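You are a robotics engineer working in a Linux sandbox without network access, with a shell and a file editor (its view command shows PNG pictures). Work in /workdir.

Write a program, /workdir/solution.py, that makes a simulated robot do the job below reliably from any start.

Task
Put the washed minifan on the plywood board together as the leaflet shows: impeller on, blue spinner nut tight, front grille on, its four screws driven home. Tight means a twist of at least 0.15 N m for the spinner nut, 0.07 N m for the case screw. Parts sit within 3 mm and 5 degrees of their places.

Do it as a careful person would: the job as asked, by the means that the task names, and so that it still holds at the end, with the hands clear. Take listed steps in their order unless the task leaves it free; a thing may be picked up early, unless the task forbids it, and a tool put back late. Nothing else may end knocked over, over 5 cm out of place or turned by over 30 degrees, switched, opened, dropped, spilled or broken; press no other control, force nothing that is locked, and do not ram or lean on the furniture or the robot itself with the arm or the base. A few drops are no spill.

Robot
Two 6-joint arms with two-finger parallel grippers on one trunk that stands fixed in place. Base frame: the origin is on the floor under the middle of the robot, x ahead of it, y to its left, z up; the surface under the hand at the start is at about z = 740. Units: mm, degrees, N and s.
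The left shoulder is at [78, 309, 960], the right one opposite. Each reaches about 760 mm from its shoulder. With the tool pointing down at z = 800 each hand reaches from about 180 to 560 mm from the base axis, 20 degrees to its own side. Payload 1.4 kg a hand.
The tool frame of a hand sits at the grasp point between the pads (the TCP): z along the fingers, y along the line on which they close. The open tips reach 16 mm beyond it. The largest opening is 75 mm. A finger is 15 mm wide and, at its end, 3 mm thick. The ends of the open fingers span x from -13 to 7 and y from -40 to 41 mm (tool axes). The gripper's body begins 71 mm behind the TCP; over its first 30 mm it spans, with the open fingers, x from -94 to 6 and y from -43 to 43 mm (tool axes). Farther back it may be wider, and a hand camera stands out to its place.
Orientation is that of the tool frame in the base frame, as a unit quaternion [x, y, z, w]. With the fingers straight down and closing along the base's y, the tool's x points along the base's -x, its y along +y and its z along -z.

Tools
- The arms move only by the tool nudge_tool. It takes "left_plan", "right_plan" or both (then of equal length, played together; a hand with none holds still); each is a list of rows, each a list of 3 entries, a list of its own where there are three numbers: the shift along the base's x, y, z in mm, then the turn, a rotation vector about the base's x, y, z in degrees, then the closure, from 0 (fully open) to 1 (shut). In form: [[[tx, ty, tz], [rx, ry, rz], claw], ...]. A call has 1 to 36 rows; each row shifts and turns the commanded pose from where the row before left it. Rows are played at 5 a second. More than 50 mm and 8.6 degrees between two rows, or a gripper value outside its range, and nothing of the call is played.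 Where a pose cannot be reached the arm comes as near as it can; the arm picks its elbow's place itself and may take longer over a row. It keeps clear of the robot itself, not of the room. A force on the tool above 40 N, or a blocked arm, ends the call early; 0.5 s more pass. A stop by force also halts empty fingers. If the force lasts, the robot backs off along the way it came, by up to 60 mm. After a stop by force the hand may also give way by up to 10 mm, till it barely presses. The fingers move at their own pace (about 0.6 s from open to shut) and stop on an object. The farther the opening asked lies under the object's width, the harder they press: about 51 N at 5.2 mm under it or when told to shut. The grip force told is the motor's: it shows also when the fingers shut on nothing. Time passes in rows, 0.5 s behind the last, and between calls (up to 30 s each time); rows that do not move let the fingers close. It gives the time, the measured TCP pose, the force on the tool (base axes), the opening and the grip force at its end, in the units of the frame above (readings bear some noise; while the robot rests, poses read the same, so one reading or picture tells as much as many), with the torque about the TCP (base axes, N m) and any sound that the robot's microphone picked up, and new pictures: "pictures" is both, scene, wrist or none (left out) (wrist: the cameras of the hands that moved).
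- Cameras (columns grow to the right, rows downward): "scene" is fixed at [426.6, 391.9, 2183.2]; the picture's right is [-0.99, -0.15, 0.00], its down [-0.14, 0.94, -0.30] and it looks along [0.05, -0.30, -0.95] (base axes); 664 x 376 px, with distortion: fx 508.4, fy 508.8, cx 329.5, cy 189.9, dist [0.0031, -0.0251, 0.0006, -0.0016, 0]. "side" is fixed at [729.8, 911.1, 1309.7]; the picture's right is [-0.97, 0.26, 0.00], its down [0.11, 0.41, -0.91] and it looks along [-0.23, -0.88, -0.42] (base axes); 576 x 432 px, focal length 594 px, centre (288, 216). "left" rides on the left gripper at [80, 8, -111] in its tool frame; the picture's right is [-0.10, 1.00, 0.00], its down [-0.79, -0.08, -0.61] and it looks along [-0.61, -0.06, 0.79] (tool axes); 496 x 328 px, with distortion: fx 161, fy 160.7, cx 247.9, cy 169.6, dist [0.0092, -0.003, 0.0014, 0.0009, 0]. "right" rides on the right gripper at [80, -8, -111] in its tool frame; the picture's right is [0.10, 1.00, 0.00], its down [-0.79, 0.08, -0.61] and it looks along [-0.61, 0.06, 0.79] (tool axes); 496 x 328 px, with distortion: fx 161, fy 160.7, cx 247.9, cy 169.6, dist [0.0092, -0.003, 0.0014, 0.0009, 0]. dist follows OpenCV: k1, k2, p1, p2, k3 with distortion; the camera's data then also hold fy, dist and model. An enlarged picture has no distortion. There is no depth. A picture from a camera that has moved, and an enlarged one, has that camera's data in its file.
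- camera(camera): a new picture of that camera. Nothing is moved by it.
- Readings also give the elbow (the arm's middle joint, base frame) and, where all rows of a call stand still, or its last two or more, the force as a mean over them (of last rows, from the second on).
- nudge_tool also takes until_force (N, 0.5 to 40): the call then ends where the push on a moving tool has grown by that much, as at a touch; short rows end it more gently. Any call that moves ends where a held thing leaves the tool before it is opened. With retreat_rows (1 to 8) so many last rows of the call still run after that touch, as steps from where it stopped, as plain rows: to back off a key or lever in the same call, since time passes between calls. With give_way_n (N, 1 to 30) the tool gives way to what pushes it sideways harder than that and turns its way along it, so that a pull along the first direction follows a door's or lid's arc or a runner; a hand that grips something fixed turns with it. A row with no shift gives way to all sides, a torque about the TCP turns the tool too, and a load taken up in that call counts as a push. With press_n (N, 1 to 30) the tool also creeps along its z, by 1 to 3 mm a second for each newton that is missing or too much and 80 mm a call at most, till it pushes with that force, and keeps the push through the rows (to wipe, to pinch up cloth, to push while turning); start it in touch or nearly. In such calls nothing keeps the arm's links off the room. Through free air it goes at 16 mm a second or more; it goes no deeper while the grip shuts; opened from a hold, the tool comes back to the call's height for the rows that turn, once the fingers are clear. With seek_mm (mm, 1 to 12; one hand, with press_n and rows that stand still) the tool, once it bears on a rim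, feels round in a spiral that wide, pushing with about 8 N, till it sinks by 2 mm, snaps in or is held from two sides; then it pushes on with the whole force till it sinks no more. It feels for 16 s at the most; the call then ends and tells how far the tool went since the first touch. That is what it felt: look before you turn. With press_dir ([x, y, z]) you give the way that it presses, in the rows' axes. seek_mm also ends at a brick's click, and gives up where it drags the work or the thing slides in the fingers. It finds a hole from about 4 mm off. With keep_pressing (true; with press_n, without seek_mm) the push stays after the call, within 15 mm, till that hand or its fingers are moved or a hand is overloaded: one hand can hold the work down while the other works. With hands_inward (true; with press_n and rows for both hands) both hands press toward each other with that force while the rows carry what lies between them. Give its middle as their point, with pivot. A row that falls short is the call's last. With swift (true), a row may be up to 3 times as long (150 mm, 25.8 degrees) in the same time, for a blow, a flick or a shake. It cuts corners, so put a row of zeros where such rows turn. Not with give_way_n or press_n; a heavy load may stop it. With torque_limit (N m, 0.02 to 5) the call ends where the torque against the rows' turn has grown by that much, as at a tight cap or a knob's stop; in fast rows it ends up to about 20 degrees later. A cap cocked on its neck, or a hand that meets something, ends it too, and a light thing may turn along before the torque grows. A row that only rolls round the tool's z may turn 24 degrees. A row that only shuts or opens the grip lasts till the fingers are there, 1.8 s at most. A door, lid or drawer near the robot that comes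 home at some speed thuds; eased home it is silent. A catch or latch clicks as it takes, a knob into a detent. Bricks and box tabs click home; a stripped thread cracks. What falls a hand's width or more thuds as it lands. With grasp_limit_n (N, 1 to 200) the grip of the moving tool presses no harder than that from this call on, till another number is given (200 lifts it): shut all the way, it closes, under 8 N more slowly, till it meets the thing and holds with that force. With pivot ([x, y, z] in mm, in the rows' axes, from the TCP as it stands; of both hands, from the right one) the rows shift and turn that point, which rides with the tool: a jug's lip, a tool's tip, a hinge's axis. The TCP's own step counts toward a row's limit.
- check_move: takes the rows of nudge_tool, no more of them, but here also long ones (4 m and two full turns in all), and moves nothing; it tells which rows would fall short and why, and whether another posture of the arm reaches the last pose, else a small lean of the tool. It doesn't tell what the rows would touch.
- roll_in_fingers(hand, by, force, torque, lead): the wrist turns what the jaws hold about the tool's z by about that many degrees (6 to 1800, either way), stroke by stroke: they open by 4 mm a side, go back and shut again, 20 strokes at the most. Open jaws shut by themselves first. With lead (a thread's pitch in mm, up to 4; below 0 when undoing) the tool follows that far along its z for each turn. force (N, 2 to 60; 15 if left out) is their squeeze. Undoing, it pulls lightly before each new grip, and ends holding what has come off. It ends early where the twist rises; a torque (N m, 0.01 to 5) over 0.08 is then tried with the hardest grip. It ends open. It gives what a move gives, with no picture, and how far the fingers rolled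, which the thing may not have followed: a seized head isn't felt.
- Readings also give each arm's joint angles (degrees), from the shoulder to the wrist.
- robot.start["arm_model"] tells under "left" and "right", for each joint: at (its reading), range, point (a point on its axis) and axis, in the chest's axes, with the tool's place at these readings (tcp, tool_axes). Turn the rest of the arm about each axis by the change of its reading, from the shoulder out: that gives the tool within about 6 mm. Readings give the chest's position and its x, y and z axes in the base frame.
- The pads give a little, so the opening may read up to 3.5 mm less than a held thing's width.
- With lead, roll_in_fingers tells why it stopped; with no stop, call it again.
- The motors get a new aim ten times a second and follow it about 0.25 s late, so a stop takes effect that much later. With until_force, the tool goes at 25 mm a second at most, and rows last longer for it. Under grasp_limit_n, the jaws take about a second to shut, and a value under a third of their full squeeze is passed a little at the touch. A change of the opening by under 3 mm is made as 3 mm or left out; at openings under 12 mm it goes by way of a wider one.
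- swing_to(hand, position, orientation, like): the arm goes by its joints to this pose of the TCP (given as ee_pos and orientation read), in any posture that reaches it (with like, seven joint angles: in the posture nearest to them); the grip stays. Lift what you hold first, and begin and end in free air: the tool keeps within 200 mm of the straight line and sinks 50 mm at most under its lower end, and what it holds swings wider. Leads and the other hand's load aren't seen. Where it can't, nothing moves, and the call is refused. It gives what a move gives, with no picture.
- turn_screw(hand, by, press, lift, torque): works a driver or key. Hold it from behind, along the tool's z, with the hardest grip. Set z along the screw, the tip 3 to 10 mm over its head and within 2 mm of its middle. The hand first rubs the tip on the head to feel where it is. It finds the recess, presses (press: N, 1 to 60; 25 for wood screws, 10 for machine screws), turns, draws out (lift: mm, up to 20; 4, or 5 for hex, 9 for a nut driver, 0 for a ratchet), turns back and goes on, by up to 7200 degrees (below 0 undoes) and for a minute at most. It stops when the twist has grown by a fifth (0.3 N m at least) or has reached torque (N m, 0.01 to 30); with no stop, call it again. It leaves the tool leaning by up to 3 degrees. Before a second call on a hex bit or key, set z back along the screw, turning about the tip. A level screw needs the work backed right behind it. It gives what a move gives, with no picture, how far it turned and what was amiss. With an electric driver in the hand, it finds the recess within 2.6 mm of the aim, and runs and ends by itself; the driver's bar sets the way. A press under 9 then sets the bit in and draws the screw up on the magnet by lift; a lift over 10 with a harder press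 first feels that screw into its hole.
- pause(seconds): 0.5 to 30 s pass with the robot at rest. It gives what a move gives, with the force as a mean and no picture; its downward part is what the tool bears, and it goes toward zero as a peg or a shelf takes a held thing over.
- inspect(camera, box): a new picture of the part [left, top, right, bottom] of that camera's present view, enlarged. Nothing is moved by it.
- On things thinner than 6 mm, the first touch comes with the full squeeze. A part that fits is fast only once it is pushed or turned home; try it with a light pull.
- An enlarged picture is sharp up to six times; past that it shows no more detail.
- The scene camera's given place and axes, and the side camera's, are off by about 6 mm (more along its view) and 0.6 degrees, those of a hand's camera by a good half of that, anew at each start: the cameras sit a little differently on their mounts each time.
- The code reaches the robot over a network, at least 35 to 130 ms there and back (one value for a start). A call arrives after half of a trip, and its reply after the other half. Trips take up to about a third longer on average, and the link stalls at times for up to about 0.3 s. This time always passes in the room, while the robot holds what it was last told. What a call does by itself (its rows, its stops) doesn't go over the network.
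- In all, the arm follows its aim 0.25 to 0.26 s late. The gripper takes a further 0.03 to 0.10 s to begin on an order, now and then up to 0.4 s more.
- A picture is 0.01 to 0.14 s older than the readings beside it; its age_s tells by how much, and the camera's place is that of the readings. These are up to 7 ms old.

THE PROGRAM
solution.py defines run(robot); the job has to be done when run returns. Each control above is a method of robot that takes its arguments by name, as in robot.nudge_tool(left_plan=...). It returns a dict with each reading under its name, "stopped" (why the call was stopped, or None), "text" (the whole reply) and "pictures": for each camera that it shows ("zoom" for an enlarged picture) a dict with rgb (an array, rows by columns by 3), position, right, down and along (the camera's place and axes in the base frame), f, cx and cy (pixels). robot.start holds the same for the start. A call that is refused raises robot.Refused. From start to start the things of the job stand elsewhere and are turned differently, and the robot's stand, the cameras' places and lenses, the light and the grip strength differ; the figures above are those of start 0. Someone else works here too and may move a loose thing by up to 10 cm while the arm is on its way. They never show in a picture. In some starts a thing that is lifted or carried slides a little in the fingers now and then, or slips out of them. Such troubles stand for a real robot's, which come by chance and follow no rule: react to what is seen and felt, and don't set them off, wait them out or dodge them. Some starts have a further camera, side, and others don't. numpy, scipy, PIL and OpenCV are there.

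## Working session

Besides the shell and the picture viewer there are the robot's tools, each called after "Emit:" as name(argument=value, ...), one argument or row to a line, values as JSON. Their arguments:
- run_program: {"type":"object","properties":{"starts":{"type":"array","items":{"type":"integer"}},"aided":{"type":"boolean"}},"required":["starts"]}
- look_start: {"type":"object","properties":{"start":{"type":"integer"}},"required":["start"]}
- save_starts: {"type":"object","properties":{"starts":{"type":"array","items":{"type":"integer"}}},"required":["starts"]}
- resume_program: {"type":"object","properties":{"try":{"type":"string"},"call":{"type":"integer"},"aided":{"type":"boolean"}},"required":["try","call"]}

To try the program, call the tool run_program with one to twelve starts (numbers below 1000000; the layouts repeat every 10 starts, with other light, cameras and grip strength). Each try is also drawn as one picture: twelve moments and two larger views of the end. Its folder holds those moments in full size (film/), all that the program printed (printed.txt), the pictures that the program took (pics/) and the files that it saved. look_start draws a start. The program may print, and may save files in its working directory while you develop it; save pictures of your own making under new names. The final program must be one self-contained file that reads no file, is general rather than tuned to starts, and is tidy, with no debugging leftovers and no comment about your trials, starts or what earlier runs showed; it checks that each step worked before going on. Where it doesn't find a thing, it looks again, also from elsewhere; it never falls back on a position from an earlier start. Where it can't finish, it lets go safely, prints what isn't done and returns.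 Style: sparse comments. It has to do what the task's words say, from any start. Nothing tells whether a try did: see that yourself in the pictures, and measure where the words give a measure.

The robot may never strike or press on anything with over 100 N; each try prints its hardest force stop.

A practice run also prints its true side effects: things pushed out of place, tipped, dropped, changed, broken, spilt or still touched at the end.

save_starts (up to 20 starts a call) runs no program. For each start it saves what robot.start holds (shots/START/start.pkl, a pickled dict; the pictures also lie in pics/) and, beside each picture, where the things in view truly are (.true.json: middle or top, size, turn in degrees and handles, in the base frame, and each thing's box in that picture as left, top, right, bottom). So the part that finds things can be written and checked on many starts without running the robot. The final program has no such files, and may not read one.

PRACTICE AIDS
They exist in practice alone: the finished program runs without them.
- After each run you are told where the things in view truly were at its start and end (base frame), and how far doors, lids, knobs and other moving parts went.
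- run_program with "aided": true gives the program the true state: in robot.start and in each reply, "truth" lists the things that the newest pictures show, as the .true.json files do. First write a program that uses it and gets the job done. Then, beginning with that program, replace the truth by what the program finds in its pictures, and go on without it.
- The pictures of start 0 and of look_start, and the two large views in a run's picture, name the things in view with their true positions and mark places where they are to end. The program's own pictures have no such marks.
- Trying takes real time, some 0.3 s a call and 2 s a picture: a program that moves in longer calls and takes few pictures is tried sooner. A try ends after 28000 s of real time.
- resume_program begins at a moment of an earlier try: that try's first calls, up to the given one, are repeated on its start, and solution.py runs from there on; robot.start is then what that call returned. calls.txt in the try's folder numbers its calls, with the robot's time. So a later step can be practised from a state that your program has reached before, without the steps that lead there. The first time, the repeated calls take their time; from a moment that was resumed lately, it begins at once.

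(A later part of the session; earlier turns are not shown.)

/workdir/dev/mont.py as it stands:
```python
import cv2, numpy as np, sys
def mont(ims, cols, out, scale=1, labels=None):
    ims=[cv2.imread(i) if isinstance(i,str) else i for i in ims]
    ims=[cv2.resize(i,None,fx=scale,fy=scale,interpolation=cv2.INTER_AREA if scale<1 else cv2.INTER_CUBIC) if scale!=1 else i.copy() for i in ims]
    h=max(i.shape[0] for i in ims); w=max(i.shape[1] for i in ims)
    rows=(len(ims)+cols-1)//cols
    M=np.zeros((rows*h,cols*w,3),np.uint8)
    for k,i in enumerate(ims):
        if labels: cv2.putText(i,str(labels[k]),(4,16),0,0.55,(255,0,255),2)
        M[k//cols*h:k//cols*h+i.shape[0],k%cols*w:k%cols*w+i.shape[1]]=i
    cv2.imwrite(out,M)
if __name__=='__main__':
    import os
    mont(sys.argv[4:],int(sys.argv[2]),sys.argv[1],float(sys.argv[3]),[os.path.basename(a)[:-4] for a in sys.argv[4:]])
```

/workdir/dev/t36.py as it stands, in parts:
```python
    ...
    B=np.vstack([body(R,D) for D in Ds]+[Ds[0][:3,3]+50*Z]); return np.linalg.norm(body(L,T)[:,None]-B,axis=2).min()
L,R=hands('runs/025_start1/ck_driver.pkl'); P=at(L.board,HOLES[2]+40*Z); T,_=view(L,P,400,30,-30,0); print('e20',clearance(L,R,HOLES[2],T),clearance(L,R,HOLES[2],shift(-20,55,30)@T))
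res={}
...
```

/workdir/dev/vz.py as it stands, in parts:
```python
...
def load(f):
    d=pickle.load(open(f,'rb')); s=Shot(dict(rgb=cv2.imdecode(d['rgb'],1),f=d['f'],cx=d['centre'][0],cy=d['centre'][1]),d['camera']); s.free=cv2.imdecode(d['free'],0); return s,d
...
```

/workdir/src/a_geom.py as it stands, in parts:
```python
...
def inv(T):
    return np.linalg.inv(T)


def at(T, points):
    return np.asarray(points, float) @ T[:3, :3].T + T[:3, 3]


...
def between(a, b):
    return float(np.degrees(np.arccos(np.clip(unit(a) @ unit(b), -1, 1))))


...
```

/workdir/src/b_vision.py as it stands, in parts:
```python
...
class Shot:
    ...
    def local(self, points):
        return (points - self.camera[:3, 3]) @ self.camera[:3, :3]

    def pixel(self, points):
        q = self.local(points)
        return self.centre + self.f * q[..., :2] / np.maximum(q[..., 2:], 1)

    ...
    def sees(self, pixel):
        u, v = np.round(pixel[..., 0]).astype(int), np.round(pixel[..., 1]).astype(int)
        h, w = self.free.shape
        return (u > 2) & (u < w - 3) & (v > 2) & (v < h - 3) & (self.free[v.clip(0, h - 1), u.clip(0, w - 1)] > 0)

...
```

```bash
cd /workdir && awk '/STROKE 18/{p=1} p' runs/030_start1/log.txt | grep -v "^    f\|MISS\|hover" | sed 's/  */ /g; s/\.0,/,/g; s/\.0\]/]/g' | grep -v "^ seg [1-7]" | cut -c1-230 | head -70; echo; awk '/STROKE 16/{p=1} /STROKE 18/{p=0} p' runs/030_start1/log.txt | grep  "^#" | sed 's/  */ /g; s/\.0,/,/g; s/\.0\]/]/g' | cut -c1-200 | head -22
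```

```text
STROKE 18 start [ 5.19 3.39 -7.02] sunk 2.280474710420674 ([([409, -39, 843], 78, 0)], [([410, -45, 952], 88)])
 single [-0.29 0.09 -0.08]
#868 run t1057.4 r at [ 80.7 -71.29 163.37] err [ 6.44 7.43 11.92] [ 1.04 -1.41 0.18] F [2. 0.1 4.1] M [0.05, -0.02, 0.05] gap 31.1 56.4 
#869 run t1058.5 r at [ 81.98 -73.63 163.79] err [ 9.17 4.48 11.83] [ 0.65 -2.05 -0.48] F [ 1.5 -1.3 4.6] M [-0.2, 0.05, 0.03] gap 31.1 57.0 
#870 run t1059.6 r at [ 82.09 -75.19 164.07] err [11.21 6.43 15.85] [ 1.48 -2.47 -0.21] F [1.9 1. 2.9] M [0.06, -0.14, 0] gap 31.1 57.5 
#871 run t1060.6 r at [ 82.57 -77.02 164.28] err [ 9.62 7.23 15.72] [ 1.69 -2.19 -0.84] F [ 0.7 -0.6 1. ] M [0.18, -0.26, 0.06] gap 31.1 56.9 
#872 run t1061.7 r at [ 82.56 -78.71 164.78] err [ 7.02 4.28 11.38] [ 1.14 -1.3 -0.94] F [-0.6 -0.6 3.5] M [-0.03, 0.07, 0.05] gap 31.1 57.1 
#873 run t1062.7 r at [ 81.78 -80.64 164.56] err [ 7.07 2.93 10.84] [ 0.95 -1.3 -0.96] F [-1.6 -1.3 4.1] M [-0.11, 0.08, 0] gap 31.1 57.4 
#874 run t1063.8 r at [ 81.32 -82.13 164.39] err [ 8.54 3.09 12.74] [ 1.22 -2.05 -1.54] F [-0.5 -2.1 5.5] M [0.01, 0.02, 0.07] gap 31.1 56.9 
#875 run t1064.8 r at [ 80.34 -82.76 164.24] err [ 8.13 0.84 11.93] [ 0.76 -1.94 -1.65] F [-1.1 -2.5 3.9] M [-0.08, 0.01, 0.02] gap 31.1 57.6 
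 seg 8 swing -50.6 [ 1.96 -6.44 -6.24] M [-0.08 0.01 0.02] Fz 3.9 ([([409, -39, 843], -15, 0)], [([401, -37, 951], 89)])
#877 lift t1069.0 r at [ 76.05 -72.06 182.76] err [1.25 1.07 0.25] [-1.3 0.88 -1.09] F [-3.8 0.5 -2.5] M [-0.03, -0.02, -0.03] gap 31.1 57.0 
#896 land t1085.7 r at [ 76.41 -71.85 167.96] err [0.77 1.32 1.58] [-1.11 1.32 -0.91] F [ 0.3 0.2 -0.1] M [0.02, 0.02, -0.02] gap 31.1 57.4 
#897 land t1087.1 r at [ 76.05 -72.81 165.12] err [ 2.55 8.05 12.51] [ 1.49 -0.23 -0.02] F [-1. -1.8 7.9] M [-0.26, 0.09, 0.04] gap 31.1 56.8 
STROKE 19 start [ 2.87 0. -5.3 ] sunk 2.280474710420674 ([([409, -39, 843], -16, 0)], [([410, -44, 954], 88)])
 single [-0.05 -0.21 -0.19]
#901 run t1089.0 r at [ 79.12 -73.23 165.45] err [ 8.95 9.16 16.54] [ 2.01 -2.45 0.36] F [ 1.4 -0.1 6. ] M [0.01, 0.01, 0.03] gap 31.1 56.8 
#902 run t1090.0 r at [ 80.55 -74.61 165.96] err [12.25 8.45 18.05] [ 1.92 -3.18 -0.03] F [ 1.3 -0.9 6.9] M [-0.15, 0.1, 0.04] gap 31.1 56.8 
#903 run t1091.1 r at [ 81.23 -75.6 166.46] err [12.19 10.17 20.31] [ 2.47 -2.96 -0.48] F [1.7 1.2 5.7] M [0.07, -0.04, 0.01] gap 31.1 56.7 
#904 run t1092.1 r at [ 82.28 -75.7 167.01] err [ 9.09 10. 17.56] [ 3.15 -1.94 -0.33] F [-0.1 1. 6.1] M [0, 0.16, 0.03] gap 31.1 57.0 
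#905 run t1093.2 r at [ 83.18 -77.29 165.23] err [12.52 11.89 20.57] [ 3.53 -2.96 -0.77] F [-0.1 0.4 3.8] M [0.21, -0.1, 0.04] gap 31.1 57.2 
#906 run t1094.2 r at [ 85.21 -77.85 165.3 ] err [14.32 14.33 22.24] [ 5.28 -3.57 -1.15] F [0.1 0. 3.6] M [0.19, -0.2, 0] gap 31.1 57.6 
#907 run t1095.2 r at [ 84.16 -80.07 165.15] err [11.33 10.52 16.5 ] [ 3.93 -2.85 -1.66] F [-1.1 -1. 4.2] M [0.11, -0.02, 0.03] gap 31.1 56.4 
#908 run t1096.3 r at [ 83.09 -81.98 164.79] err [11.1 8.67 14.2 ] [ 3.84 -3.19 -1.84] F [-0.5 -1. 3.4] M [0.16, -0.11, 0.06] gap 31.1 56.8 
 seg 8 swing -50.7 [ 4.08 -5.85 -5.68] M [ 0.16 -0.11 0.06] Fz 3.4 ([([409, -39, 843], -17, 0)], [([400, -37, 951], 90)])
#910 lift t1100.5 r at [ 76.18 -72.48 182.69] err [0.85 1.27 0.15] [-1.49 1.02 -1.29] F [ 0.8 -0.5 -1.9] M [0.01, 0.02, 0.01] gap 31.1 56.7 
#926 land t1114.4 r at [ 78.48 -71.26 168.03] err [1.17 2.25 1.63] [-1.36 1.1 -0.84] F [ 0.8 0.6 -0.3] M [-0.03, 0.02, 0] gap 30.8 56.8 
#927 land t1115.8 r at [ 80.45 -69.62 161.8 ] err [ 4.64 7.95 12.15] [ 1.59 -0.74 0.32] F [0.8 0.1 4.5] M [0.03, 0.02, -0.04] gap 30.8 57.2 
STROKE 20 start [ 9.63 3.91 -8.57] sunk 2.9043838238999173 ([([409, -39, 843], -18, 0)], [([408, -47, 954], 91)])
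 single [ 0.66 -1.17 -0.52]
#931 run t1117.7 r at [ 86.07 -70.44 161.71] err [ 9.63 10.08 16.77] [ 2.34 -2.78 0.52] F [2.8 0.4 6.9] M [-0.06, -0.04, 0] gap 30.8 57.7 
#932 run t1118.9 r at [ 87.93 -73.4 162.15] err [14.11 9.62 20.27] [ 2.32 -3.74 -0.07] F [ 0.4 -1.2 7.6] M [-0.07, -0.01, 0.04] gap 30.8 56.9 
#933 run t1119.9 r at [ 88.66 -76.43 162.82] err [13.75 11.61 22.04] [ 2.88 -3.3 -0.24] F [0.8 0.9 5.2] M [0.14, -0.08, 0.03] gap 30.8 57.1 
#934 run t1121.0 r at [ 89.23 -78.74 163.21] err [11.74 11.77 20.46] [ 3.36 -2.66 -0.37] F [-2. -1.7 6.7] M [-0.05, 0.2, 0.02] gap 30.8 57.1 
#935 run t1122.0 r at [ 89.08 -81.73 163.44] err [14.77 13.84 23.93] [ 4.11 -3.63 -0.74] F [0. 1.3 4.8] M [0.15, -0.06, 0.01] gap 30.8 56.6 
#936 run t1123.0 r at [ 88.7 -84.75 163.79] err [13.51 14.21 21.56] [ 4.69 -3.24 -1.45] F [-1.3 -1.3 3.7] M [0.21, -0.17, 0.04] gap 30.8 57.3 
#937 run t1124.1 r at [ 87.07 -89.47 163.91] err [ 9.42 7.52 14.93] [ 2.67 -2.4 -1.76] F [-0.9 -2.9 4.3] M [0.04, -0.01, 0.04] gap 30.8 57.5 
#938 run t1125.1 r at [ 85. -92.9 163.88] err [ 8.54 2.2 12.77] [ 1.22 -2.67 -1.82] F [-0.6 -2.3 3.5] M [-0.03, -0.05, 0.01] gap 30.8 57.3 
 seg 8 swing -50.6 [ 5.54 -16.3 -6.57] M [-0.03 -0.05 0.01] Fz 3.5 ([([409, -39, 843], -18, 0)], [([392, -32, 953], 93)])
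#940 lift t1129.3 r at [ 75.19 -71.82 182.75] err [2.05 1.47 0.35] [-1.22 1.08 -0.97] F [-1.3 1.7 -2.5] M [-0.05, -0.02, -0.07] gap 30.8 56.8 
#947 land t1136.0 r at [ 78.55 -70.46 168.69] err [1.71 1.97 2.03] [-1.14 1.01 -0.71] F [ 0.1 -0.4 -0.6] M [0.03, 0.05, 0.01] gap 30.8 57.3 
#948 land t1137.5 r at [ 80.41 -68.16 161.79] err [ 6.21 6.99 11.64] [ 1.49 -0.93 0.15] F [-0.2 -0.3 6.3] M [-0.09, -0.02, -0.01] gap 30.8 56.9 
STROKE 21 start [ 9.49 5.4 -8.59] sunk 2.9043838238999173 ([([409, -39, 843], -18, 0)], [([409, -48, 954], 91)])
 single [0.03 0.27 0.23]
#952 run t1139.3 r at [ 85.66 -68.1 161.81] err [ 9.4 10.78 17.9 ] [ 2.68 -2.45 1.06] F [3. 0.4 5.5] M [0.22, -0.09, 0] gap 30.8 57.0 
#953 run t1140.4 r at [ 87.7 -70.52 161.66] err [13.56 11. 20.87] [ 2.76 -3.33 0.48] F [ 1.7 -0.2 8.1] M [0.04, -0.01, 0.03] gap 30.8 57.3 
#954 run t1141.4 r at [ 90.27 -72.45 160.64] err [14.99 10.73 22.05] [ 2.89 -3.65 -0.51] F [1.8 1.5 4.2] M [0.16, -0.17, 0.03] gap 30.8 57.0 
#955 run t1142.5 r at [ 91.35 -74.1 160.63] err [15.4 12.9 23.79] [ 3.7 -3.49 -0.41] F [0.6 0.2 7.6] M [0.07, 0.04, 0.01] gap 30.8 56.7 
#956 run t1143.5 r at [ 91.17 -77.68 161.1 ] err [13.78 12.1 21.68] [ 3.57 -3.19 -0.83] F [-2. -1.8 7.5] M [-0.03, 0.09, 0.05] gap 30.8 57.3 
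#957 run t1144.6 r at [ 90. -80.79 161.53] err [11.53 8.53 17.21] [ 3.16 -2.39 -1.29] F [-2.4 -1.9 5.8] M [0, 0.05, 0.03] gap 30.8 56.7 
#958 run t1145.6 r at [ 88.13 -84.44 161.7 ] err [10.73 6.09 15.32] [ 2.55 -2.57 -1.37] F [-1.7 -1.8 6.1] M [-0.03, 0.08, 0.04] gap 30.8 57.0 
#959 run t1146.8 r at [ 85.5 -86.57 161.46] err [ 9.92 2.56 12.81] [ 1.32 -2.36 -1.76] F [-1.4 -2.4 5.5] M [0.01, 0.05, 0.01] gap 30.8 56.8 
 seg 8 swing -50.5 [ 6.9 -10.53 -9.01] M [0.01 0.05 0.01] Fz 5.5 ([([409, -39, 843], -72, 0)], [([394, -35, 951], 93)])
#961 lift t1151.0 r at [ 75.72 -70.96 183.05] err [2.15 0.47 0.65] [-1.63 1. -1.1 ] F [-3. 0.4 -2.4] M [-0.01, 0.01, -0.03] gap 30.8 57.0 

#817 run t1007.1 r at [ 79.34 -70.29 166.08] err [ 8.72 9.43 16.7 ] [ 2.29 -2.94 0.97] F [2.3 0.6 5.4] M [0.11, -0.04, 0.03] gap 31.5 57.1 
#818 run t1008.1 r at [ 80.19 -72.12 167.04] err [11.55 7.75 17.83] [ 1.81 -3.37 0.39] F [2.1 1.6 4. ] M [0.15, -0.11, 0.03] gap 31.5 57.3 
#819 run t1009.2 r at [ 79.9 -74.57 167.54] err [ 9.18 6.54 14.37] [ 1.19 -2.1 0.02] F [ 1. -0.1 4. ] M [-0.11, 0.01, 0.02] gap 31.5 57.5 
#820 run t1010.2 r at [ 80.45 -76.68 168.3 ] err [ 7.29 4.43 12.36] [ 0.91 -1.66 -0.78] F [1.4 1. 4.9] M [-0.17, 0.11, 0.03] gap 31.5 57.3 
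#821 run t1011.3 r at [ 80.83 -77.61 168.12] err [ 9.71 5.58 15.44] [ 1.87 -2.12 -0.88] F [ 0.2 -0.9 -0.2] M [0.09, -0.25, 0.04] gap 31.5 57.0 
#822 run t1012.3 r at [ 81.63 -78.37 168.13] err [ 9.14 4.39 14.1 ] [ 2.08 -2.03 -1.05] F [ 0.1 -0.7 2.5] M [-0.03, -0.04, 0.08] gap 31.5 57.0 
#823 run t1013.4 r at [ 81.03 -80.07 167.64] err [ 8.58 3.79 13.02] [ 1.84 -2.05 -1.62] F [-2.3 -2.8 4.7] M [-0.05, 0.16, 0.03] gap 31.5 57.3 
#824 run t1014.6 r at [ 80.05 -81.27 167.93] err [ 8.66 1.49 12.93] [ 1.01 -2.22 -1.88] F [-0.9 -2.3 3.3] M [0.03, -0.03, 0.02] gap 31.5 56.7 
#826 lift t1018.8 r at [ 76.24 -71.87 183.42] err [1.15 0.77 0.95] [-1.71 0.93 -1.14] F [-2.5 0.9 -2.8] M [0, -0.01, -0.05] gap 31.5 57.1 
#827 hover t1020.7 r at [ 75.13 -70.25 172.77] err [1.21 1.4 1.62] [-0.93 1.18 -0.71] F [ 1.2 0.4 -0.2] M [-0.03, 0.04, 0] gap 31.5 56.7 
#830 hover t1023.2 r at [ 76.45 -69.94 172.26] err [0.52 1.39 1.18] [-1.06 1.07 -0.67] F [-0.8 0.6 -2.5] M [0.01, 0.01, -0.01] gap 31.5 57.0 
#833 hover t1025.8 r at [ 75.43 -70.87 173.09] err [1.25 1.35 1.65] [-1.34 0.88 -0.79] F [-1.2 0.1 -1.6] M [-0.01, 0.02, 0] gap 31.5 56.9 
#836 hover t1028.3 r at [ 76.5 -71.83 172.48] err [0.73 1.37 1.42] [-1.11 1.01 -0.72] F [ 3.2 -0.4 -0.6] M [0.01, 0.05, 0.02] gap 31.5 57.0 
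#839 hover t1030.9 r at [ 76.23 -70.02 172.09] err [1.43 1.26 0.92] [-1.13 1.01 -0.72] F [ 1.6 0.1 -0.1] M [0, 0.06, 0.01] gap 31.1 57.2 
#842 hover t1033.4 r at [ 76.69 -72.12 172.77] err [0.79 1.52 1.14] [-0.92 1.27 -0.85] F [ 0. 0.3 -0.5] M [-0.01, 0.03, -0.02] gap 31.1 57.1 
#845 land t1035.4 r at [ 76.9 -71.16 168.75] err [0.73 0.91 1.74] [-1. 1.21 -0.89] F [0.4 0.2 0.1] M [-0.01, 0.03, 0] gap 31.1 57.2 
#846 land t1036.8 r at [ 77.55 -69.17 163.41] err [ 6.35 7.95 14.01] [ 2.1 -1.52 0.54] F [-0.9 1.9 2.9] M [0.21, -0.11, -0.03] gap 31.1 56.6 
#850 run t1038.7 r at [ 81.61 -69.27 163.18] err [ 5.73 7.22 12.19] [ 1.58 -1.23 0.53] F [ 1.3 -0.1 4.8] M [0.07, -0.04, 0.05] gap 31.1 57.1 
#851 run t1039.8 r at [ 82.49 -72.67 164.02] err [ 6.69 5.24 11.45] [ 0.9 -1.45 -0.53] F [ 1.2 -0.1 5.1] M [-0.1, 0.1, 0.05] gap 31.1 57.0 
#852 run t1040.8 r at [ 82.13 -75.86 164.07] err [10.11 6.16 14.24] [ 0.82 -2.26 -0.47] F [ 1.4 -0.9 3.9] M [-0.14, -0.02, 0] gap 31.1 56.9 
#853 run t1041.9 r at [ 82.42 -77.16 164.66] err [10.16 5.48 14.47] [ 1.15 -1.94 -1.08] F [ 0.2 -1.4 2.2] M [-0.06, -0.02, 0.04] gap 31.1 57.0 
#854 run t1042.9 r at [ 83.09 -78.81 164.57] err [ 9.13 5.44 14.23] [ 1.76 -1.97 -0.8 ] F [-1.5 -2.3 3.3] M [-0.08, 0.09, 0.06] gap 31.1 56.7 
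```

```bash
cd /workdir && grep  "^#" runs/030_start1/log.txt | sed 's/  */ /g; s/\.0,/,/g; s/\.0\]/]/g' | cut -c1-200 | head -44; cat runs/030_start1/printed.txt | tail; tail -3 runs/030_start1/calls.txt | cut -c1-300
```

```text
#382 travel t571.0 r at [ 82.06 -69.72 189.9 ] err [ 0.55 -0.86 1.19] [-1.21 0.64 -0.09] F [ 1.2 -0.4 0.4] M [-0.02, 0.06, 0.02] gap 32.5 57.1 
#383 run t572.9 r at [ 81.67 -70.37 181.58] err [ 0.49 -0.1 0.89] [-0.77 0.91 -0.12] F [ 0.4 -0.2 -0.5] M [-0.03, 0.03, -0.02] gap 32.5 57.3 
#385 travel t578.5 l at [ 178.31 -207.03 264.92] err [0.5 0.08 1.5 ] [-0.27 0.36 -0.03] F [ 0.2 1.2 -1. ] M [-0.01, 0, -0.01] gap 65.8 0.0 
#389 travel t583.3 l at [-124.13 -214.09 261.82] err [-0.08 1.09 -0.8 ] [ 0.12 -0.45 0.29] F [-1.2 0.7 -1.3] M [-0.01, -0.02, 0] gap 65.8 0.0 
#392 hover t585.9 r at [ 77.92 -70.64 175.66] err [ 0.8 -1.17 1.15] [-0.87 0.89 0.05] F [ 3.7 0. -0.5] M [-0.01, 0.08, -0.02] gap 32.5 57.8 
#395 hover t588.5 r at [ 75.52 -72.34 174.84] err [ 0.08 -0.76 0.8 ] [-0.79 0.91 -0.14] F [1. 0.3 0.1] M [0.02, 0.02, 0] gap 32.2 56.7 
#398 hover t591.1 r at [ 75. -72.44 174.29] err [-0.24 -0.58 0.22] [-0.92 1.14 -0.18] F [2.6 0.4 0.2] M [0.07, 0.05, 0.01] gap 32.2 56.7 
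#401 hover t593.9 r at [ 74.49 -71.15 175.62] err [ 0.42 -1.03 1.09] [-1.03 0.94 -0.01] F [-1.8 0.2 -3. ] M [0.01, -0.03, -0.04] gap 32.2 57.5 
#404 hover t596.5 r at [ 75.62 -72.71 175. ] err [-0.47 -0.79 0.87] [-0.72 0.83 -0.18] F [1.2 0.5 0.2] M [-0.03, 0.07, 0.01] gap 32.2 57.0 
#407 hover t599.0 r at [ 74.81 -71.81 174.23] err [-0.11 -1. 0.31] [-0.67 1.15 -0.08] F [-0.6 0. -1.4] M [0.02, 0.01, 0] gap 32.2 56.6 
#410 land t601.0 r at [ 74.4 -71.12 170.68] err [ 0.03 -0.75 0.63] [-0.68 1.02 -0.17] F [1.1 0.1 0. ] M [-0.02, 0.05, -0.01] gap 32.2 57.0 
#411 land t602.5 r at [ 74.88 -70.19 167.86] err [ 0.56 7.74 15.27] [ 3.23 -0.51 1.64] F [-2.1 0. 5.8] M [0.06, 0.06, -0.04] gap 32.2 56.9 
#414 travel t606.6 l at [ 180.61 -206.23 261.6 ] err [ 0.78 -1.23 -0.85] [-0.01 0.37 -0.23] F [ 0.8 -1.8 1. ] M [-0.03, -0.05, 0] gap 65.8 0.0 
#418 travel t611.1 l at [-106.8 -199.46 280.24] err [ 0.56 -0.56 1.16] [-0.25 -0.45 0.14] F [-1.9 0.7 -1.8] M [0.02, 0, -0.03] gap 65.8 0.1 
#421 run t612.9 r at [ 78.69 -69.34 168.25] err [ 8.01 9.47 19.02] [ 3.59 -3.44 1.93] F [2.5 1. 6.3] M [0.17, -0.07, 0.03] gap 32.2 56.9 
#422 run t613.9 r at [ 78.75 -70.35 168.8 ] err [13.4 11.26 23.36] [ 3.43 -4.46 1.72] F [1.7 1.2 6.4] M [0.28, -0.12, 0.04] gap 32.2 56.7 
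#423 run t615.0 r at [ 79.95 -72.53 169.46] err [14.63 9.38 23.01] [ 2.95 -4.63 0.99] F [0.3 1.1 5.6] M [0.11, -0.09, 0.01] gap 32.2 56.7 
#424 run t616.0 r at [ 80.17 -74.94 169.73] err [16.82 9.17 24.6 ] [ 2.96 -4.91 0.26] F [ 0.7 -0.8 3.4] M [0.11, -0.28, -0.01] gap 32.2 57.0 
#425 run t617.1 r at [ 80.8 -76.83 169.85] err [12.51 4.66 18.39] [ 2.2 -3.35 -0.48] F [ 3.3 -0.2 2.1] M [0.05, -0.35, 0.05] gap 32.2 56.9 
#426 run t618.1 r at [ 80.53 -79.57 169.77] err [11.19 0.96 15.89] [ 1.28 -3.2 -0.95] F [-1.5 -3.3 3.2] M [-0.16, -0.05, 0.02] gap 32.2 57.2 
#427 run t619.1 r at [ 79.41 -81.33 169.58] err [ 9.41 -0.82 13.8 ] [ 0.68 -2.68 -1.52] F [ 0.2 -3. 3.2] M [-0.15, -0.1, 0.04] gap 32.2 57.4 
#428 run t620.3 r at [ 78.93 -82.12 169.17] err [ 6.86 -7.12 11.59] [-1.15 -2.15 -1.55] F [-1.2 -4.4 3.7] M [-0.21, 0, 0] gap 32.2 56.7 
#430 lift t624.5 r at [ 78.66 -70.85 181.34] err [ 0.05 -1.53 -0.85] [-1.38 0.7 -0.34] F [-2.1 -0.9 -1.6] M [-0.02, 0.03, -0.02] gap 32.2 56.5 
#431 hover t626.3 r at [ 74.63 -71.37 175.23] err [-0.33 -0.73 0.93] [-0.79 1.04 -0.05] F [1.4 0.1 0.1] M [-0.03, 0.06, -0.02] gap 32.2 56.8 
#434 hover t628.8 r at [ 76.63 -70.52 173.68] err [-0.23 -1.24 -0.3 ] [-0.78 1.04 -0.34] F [ 1.8 0.7 -1.1] M [0, 0.01, 0.01] gap 32.2 56.7 
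#437 hover t631.6 r at [ 76.75 -69.98 175.08] err [ 0.05 -1.1 0.34] [-1. 0.87 -0.05] F [ 1.4 0.6 -0.5] M [-0.01, 0.02, 0.01] gap 32.2 56.8 
#440 hover t634.1 r at [ 76.55 -71.33 175.87] err [ 0.07 -0.29 1.34] [-0.77 0.86 -0.07] F [ 1.2 -1.4 0.2] M [-0.03, 0.04, 0] gap 32.2 57.1 
#443 hover t636.6 r at [ 77.69 -70.67 174.4 ] err [-0.5 -0.89 0.82] [-0.78 1.17 -0.25] F [ 0.6 0.2 -0.1] M [0, 0.07, 0] gap 32.2 57.3 
#446 hover t639.2 r at [ 76.5 -70.97 173.9 ] err [-0.64 -0.04 -0.04] [-0.76 0.83 -0.17] F [ 3.3 -0.7 -0.8] M [0.07, 0.04, 0.03] gap 32.2 57.0 
#449 land t641.1 r at [ 77. -70.29 170.97] err [-0.57 -0.86 0.9 ] [-0.76 0.83 -0.17] F [-0.8 0.5 0.9] M [0.02, 0.02, -0.01] gap 32.2 57.1 
#450 land t642.6 r at [ 77.04 -69.95 166.71] err [ 1.39 7.77 13.77] [ 2.69 -0.74 1.29] F [-2.9 0.9 3.5] M [0.22, -0.01, -0.01] gap 32.2 56.8 
#454 run t644.5 r at [ 81.35 -70.11 167.63] err [ 6.65 7.34 15.78] [ 2.71 -2.54 1.58] F [2. 0.1 6.3] M [0.12, -0.01, 0.03] gap 32.2 56.6 
#455 run t645.5 r at [ 82.1 -72.68 168.31] err [10.3 6.45 17.08] [ 2.18 -3.78 0.79] F [2.2 1. 5.1] M [0.19, -0.14, 0.09] gap 32.2 57.4 
#457 run t646.7 r at [ 81.67 -75.26 169.01] err [ 9.03 4.1 13.84] [ 1.14 -2.79 0.27] F [1.3 0. 5. ] M [-0.05, -0.03, 0.04] gap 32.2 56.7 
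#458 run t648.0 r at [ 81.74 -77.16 169.95] err [ 9.04 0.73 12.48] [ 0.61 -2.56 -0.2 ] F [ 1.4 -0.6 0.5] M [0, -0.26, 0.03] gap 32.2 56.8 
#459 run t649.1 r at [ 81.11 -78.97 170.45] err [ 5.79 -2.02 7.98] [-0.29 -1.18 -0.35] F [ 2.7 -0.7 0.7] M [-0.07, -0.2, 0.04] gap 31.8 56.7 
#460 run t650.1 r at [ 80.89 -80.76 170.05] err [ 5.12 -5.48 6.21] [-1.2 -1.21 -0.76] F [-0.2 -3.6 2. ] M [-0.17, -0.13, 0.04] gap 31.8 57.1 
#461 run t651.2 r at [ 80.21 -81.61 169.9 ] err [ 3.03 -5.98 5.77] [-1.42 -0.72 -0.78] F [-1.8 -3.2 2.6] M [-0.18, 0.09, 0.05] gap 31.8 56.9 
#462 run t652.2 r at [ 79.24 -81.82 169.8 ] err [ 0.84 -9.55 5.4 ] [-2.7 0.01 -0.45] F [-2.3 -4.3 3.9] M [-0.21, 0.26, 0.01] gap 31.8 56.4 
#464 lift t656.4 r at [ 78.44 -71.46 181.1 ] err [-0.15 -0.93 -1.15] [-1.2 0.73 -0.42] F [-3.2 0.7 -3.1] M [-0.01, 0.03, -0.04] gap 31.8 56.5 
#465 hover t658.3 r at [ 77.25 -70.4 174.92] err [-0.46 -0.66 0.29] [-0.84 0.85 -0.35] F [ 0.8 -0.1 -1.8] M [0, -0.02, 0] gap 31.8 57.1 
#468 hover t660.8 r at [ 77.47 -70.75 175.25] err [-0.55 -0.12 0.93] [-0.71 1.15 -0.07] F [1. 0.8 0. ] M [0, 0.02, 0] gap 31.8 57.0 
#471 hover t663.4 r at [ 76.73 -69.64 175.03] err [-0.07 -0.36 1.04] [-0.73 0.79 -0.11] F [ 3. 0.1 -0.2] M [0.02, 0.04, 0.01] gap 31.8 57.7 
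#474 hover t665.9 r at [ 77.81 -69.78 173.33] err [-0.28 -0.76 -0.42] [-0.8 1.03 -0.33] F [ 3.5 0.3 -1.1] M [0, 0.03, 0.05] gap 31.8 56.6 
959 1146.8 s nudge_tool
960 1146.9 s camera
961 1151.0 s nudge_tool
```

```bash
cd /workdir && cat dev/vz.py; cat dev/crop.py; ls runs/025_start1 | grep "screw" | tr '\n' ' '; ls runs/030_start1/pics 2>/dev/null | wc -l
```

```text
import sys,json,pickle,glob,os,time
sys.path.insert(0,'/workdir/dev')
from mont import mont
for f in sorted(glob.glob('/workdir/src/*.py')): exec(compile(open(f).read(),f,'exec'))
np.set_printoptions(precision=2,suppress=True,linewidth=170)
def overlay(shot,items,s=1.5,gamma=1):
    im=np.ascontiguousarray((255*(shot.rgb[...,::-1]/255)**gamma).astype(np.uint8)); im[shot.free==0]//=2
    im=cv2.resize(im,None,fx=s,fy=s,interpolation=cv2.INTER_CUBIC)
    for (model,T),col in zip(items,[(255,0,255),(255,255,0),(0,0,255)]):
        for u,v in (Edges(shot,model,T).pixel+.5)*s-.5: cv2.circle(im,(int(u*16),int(v*16)),14,col,-1,cv2.LINE_AA,4)
    return im
def marks(shot,model,T,s=3,gamma=1,crop=None,tone=None):
    im=np.ascontiguousarray((255*(shot.rgb[...,::-1]/255)**gamma).astype(np.uint8))
    if tone: im=cv2.cvtColor(cv2.normalize(shot.tone(tone),None,0,255,cv2.NORM_MINMAX).astype(np.uint8),cv2.COLOR_GRAY2BGR)
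    im[shot.free==0]//=2
    im=cv2.resize(im,None,fx=s,fy=s,interpolation=cv2.INTER_CUBIC); e=Edges(shot,model,T)
    if len(e.points)<1: return im
    a,f,g=e.nearest(shot,2)
    for (u,v),k,w in zip((e.pixel+.5)*s-.5,f,a): cv2.circle(im,(int(u*16),int(v*16)),20,(0,0,255) if not k else (0,200,0) if abs(w)<.8 else (255,0,255),-1,cv2.LINE_AA,4)
    if crop is not None:
        lo=np.maximum((e.pixel.min(0)-crop)*s,0).astype(int); hi=((e.pixel.max(0)+crop)*s).astype(int); im=im[lo[1]:hi[1],lo[0]:hi[0]]
    return np.ascontiguousarray(im)
def diagnose(items,model,reach=2.5):
    """items: (shot,T). per call site in the model: share found, median offset px and mm"""
    import inspect, collections
    acc=collections.defaultdict(list)
    for shot,T in items:
        o=Outline(at(inv(T),shot.camera[:3,3])); sites=[]; add=o.add
        def spy(*a,**k):
            f=sys._getframe(1)
            while 'b_vision' in f.f_code.co_filename: f=f.f_back
            sites.append((f.f_code.co_filename,f.f_lineno)); add(*a,**k)
        o.add=spy; model(o)
        for site,part in zip(sites,o.parts):
            if len(part[0])==0: continue
            e=Edges(shot,lambda q:q.parts.append(part),T)
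            if len(e.points)==0: continue
            a,f,g=e.nearest(shot,reach); d=shot.local(at(T,e.points))[:,2]/shot.f
            acc[site]+=list(zip(a,f,g,a*d))
    import linecache
    for site,v in sorted(acc.items()):
        v=np.array(v); k=v[:,1]>0
        if k.any(): print('%4d found %.2f px %5.2f mm %5.2f mad %.2f con %.2f |'%(len(v),k.mean(),np.median(v[k,0]),np.median(v[k,3]),np.median(abs(v[k,0]-np.median(v[k,0]))),np.median(v[k,2])),linecache.getline(*site).strip()[:80])
def load(f):
    d=pickle.load(open(f,'rb')); s=Shot(dict(rgb=cv2.imdecode(d['rgb'],1),f=d['f'],cx=d['centre'][0],cy=d['centre'][1]),d['camera']); s.free=cv2.imdecode(d['free'],0); return s,d
def picture(f,s=1,gamma=.8,dots=True):
    shot,d=load(f); im=np.ascontiguousarray((255*(shot.rgb[...,::-1]/255)**gamma).astype(np.uint8))
    im=cv2.resize(im,None,fx=s,fy=s,interpolation=cv2.INTER_CUBIC if s>=1 else cv2.INTER_AREA)
    if dots:
        for u,v in (d.get('pixel',np.zeros((0,2)))+.5)*s-.5: cv2.circle(im,(int(u*16),int(v*16)),12,(255,0,255),-1,cv2.LINE_AA,4)
    cv2.putText(im,f.split('start')[-1][:-4]+' %.2f'%d.get('score',0),(4,14),0,.45,(255,255,0),1,cv2.LINE_AA)
    return im
exec(open('/workdir/dev/vz.py').read())
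# crop.py cols scale w h file:u:v ...
cols,s,w,h=int(sys.argv[1]),float(sys.argv[2]),int(sys.argv[3]),int(sys.argv[4]); out=[]
for a in sys.argv[5:]:
    f,*uv=a.split(':'); im=picture(f,s,dots=not os.environ.get('RAW')); u,v=[float(x)*s for x in uv] if uv else (im.shape[1]/2,im.shape[0]/2)
    im=cv2.getRectSubPix(im,(int(w*s),int(h*s)),(u,v)); cv2.putText(im,f.split('start')[-1][:-4],(4,14),0,.45,(255,255,0),1,cv2.LINE_AA); out.append(im)
mont(out,cols,'/workdir/v/a.png')
ck_screws.pkl f047_screw_in_holder.pkl f048_screw_in_holder.pkl f049_screw.pkl f051_screw_in_holder.pkl f052_screw_in_holder.pkl f053_screw.pkl f055_screw_in_holder.pkl f056_screw_in_holder.pkl f057_screw.pkl f059_screw_in_holder.pkl f060_screw_in_holder.pkl f061_screw.pkl f063_screwdriver.pkl f064_screwdriver.pkl f065_screwdriver.pkl f066_screwdriver.pkl f067_screwdriver.pkl f068_screwdriver.pkl f069_screwdriver.pkl f070_screwdriver.pkl f071_screwdriver.pkl f072_screwdriver.pkl 504
```

```bash
cd /workdir && cat > dev/t37.py <<'E'
exec(open('/workdir/dev/vz.py').read())
def around(f,p,half,s,gamma=.6):
    shot,d=load(f); u,v=shot.pixel(at(d['pose'],p)); im=np.ascontiguousarray((255*(shot.rgb[...,::-1]/255)**gamma).astype(np.uint8))
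    im=cv2.resize(cv2.getRectSubPix(im,(2*half,2*half),(float(u),float(v))),None,fx=s,fy=s,interpolation=cv2.INTER_CUBIC); cv2.putText(im,f.split('start')[-1][:-4],(4,14),0,.45,(255,255,0),1,cv2.LINE_AA); return im
if __name__=='__main__':
    out=[around('runs/025_start1/'+n+'.pkl',(0,0,-3),50,3.6) for n in ('f048_screw_in_holder','f049_screw','f053_screw','f061_screw')]
    out+=[around('runs/025_start1/f%03d_screwdriver.pkl'%n,(0,0,6),30,6) for n in (63,65,66,70)]
    fs=sorted(glob.glob('runs/030_start1/f*_driver_tip.pkl'))
    out+=[around(fs[k],(0,0,0),30,6) for k in (0,1,8,9)]
    mont(out,4,'/workdir/v/a.png')
E
python3 dev/t37.py
```

```text
(no output)
```

View /workdir/v/a.png

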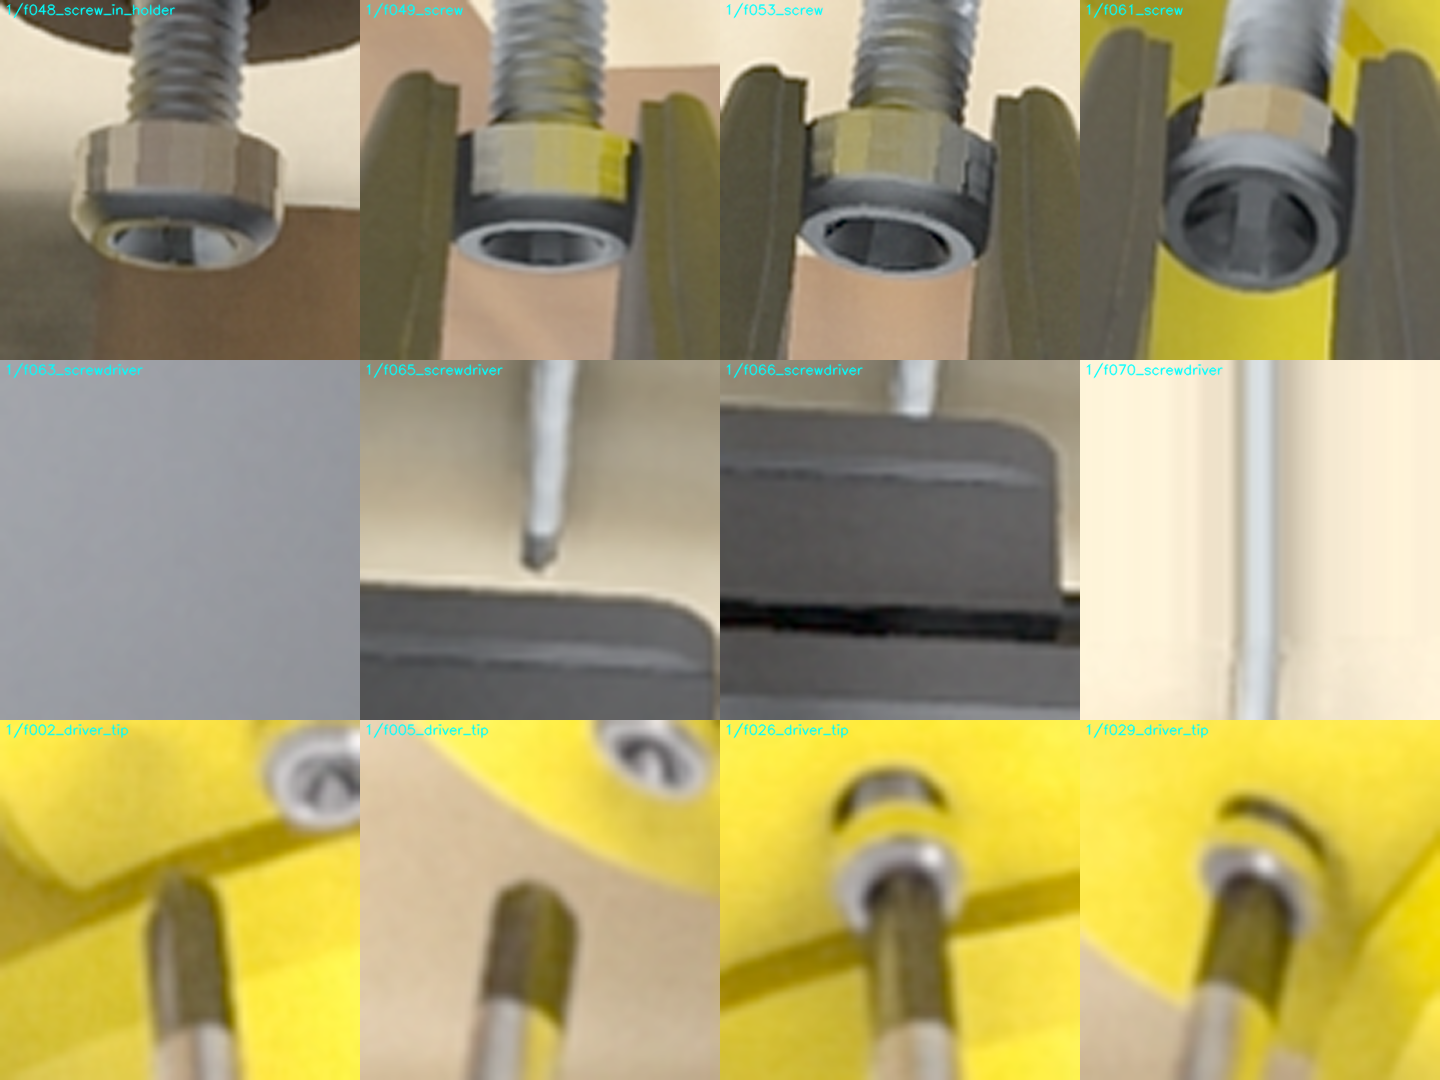

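```bash
cd /workdir && cat > dev/t38.py <<'E'
exec(open('/workdir/dev/t37.py').read().split("if __name__")[0])
c=[]
for f in glob.glob('runs/02[05]_start*/f*_screw*.pkl'):
    if 'driver' in f: continue
    d=pickle.load(open(f,'rb')); e=at(inv(d['pose']),d['camera'][:3,3])
    if d['score']>.6: c.append((between(e,Z),f))
c.sort(); print(c[:8])
out=[around(f,(0,0,0),36,5,.5) for _,f in c[:8]]
c=[]
for f in glob.glob('runs/02*_start*/f*_driver_tip.pkl')+glob.glob('runs/02*_start*/f*_screwdriver.pkl'):
    shot,d=load(f); p=at(d['pose'],(0,0,0))
    if d['score']>.6 and shot.sees(shot.pixel(p)): c.append((shot.local(p)[2]/shot.f,f))
c.sort(); print(c[:4])
out+=[around(f,(0,0,4),36,5,.5) for _,f in c[:4]]
mont(out,4,'/workdir/v/a.png')
E
python3 dev/t38.py
```

```text
[(35.99015254080694, 'runs/025_start1/f055_screw_in_holder.pkl'), (36.06904432669195, 'runs/025_start1/f059_screw_in_holder.pkl'), (43.54108795771333, 'runs/025_start1/f060_screw_in_holder.pkl'), (43.649809786116215, 'runs/025_start1/f056_screw_in_holder.pkl'), (43.76670500487668, 'runs/025_start1/f061_screw.pkl'), (43.90323562341476, 'runs/025_start1/f057_screw.pkl'), (57.05340617423165, 'runs/025_start1/f051_screw_in_holder.pkl'), (67.36742202468942, 'runs/025_start1/f052_screw_in_holder.pkl')]
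[(np.float64(0.38447150014427817), 'runs/028_start1/f002_driver_tip.pkl'), (np.float64(0.3925276290095501), 'runs/028_start1/f020_driver_tip.pkl'), (np.float64(0.4004496125810169), 'runs/028_start1/f035_driver_tip.pkl'), (np.float64(0.4010568706564677), 'runs/028_start1/f005_driver_tip.pkl')]
```

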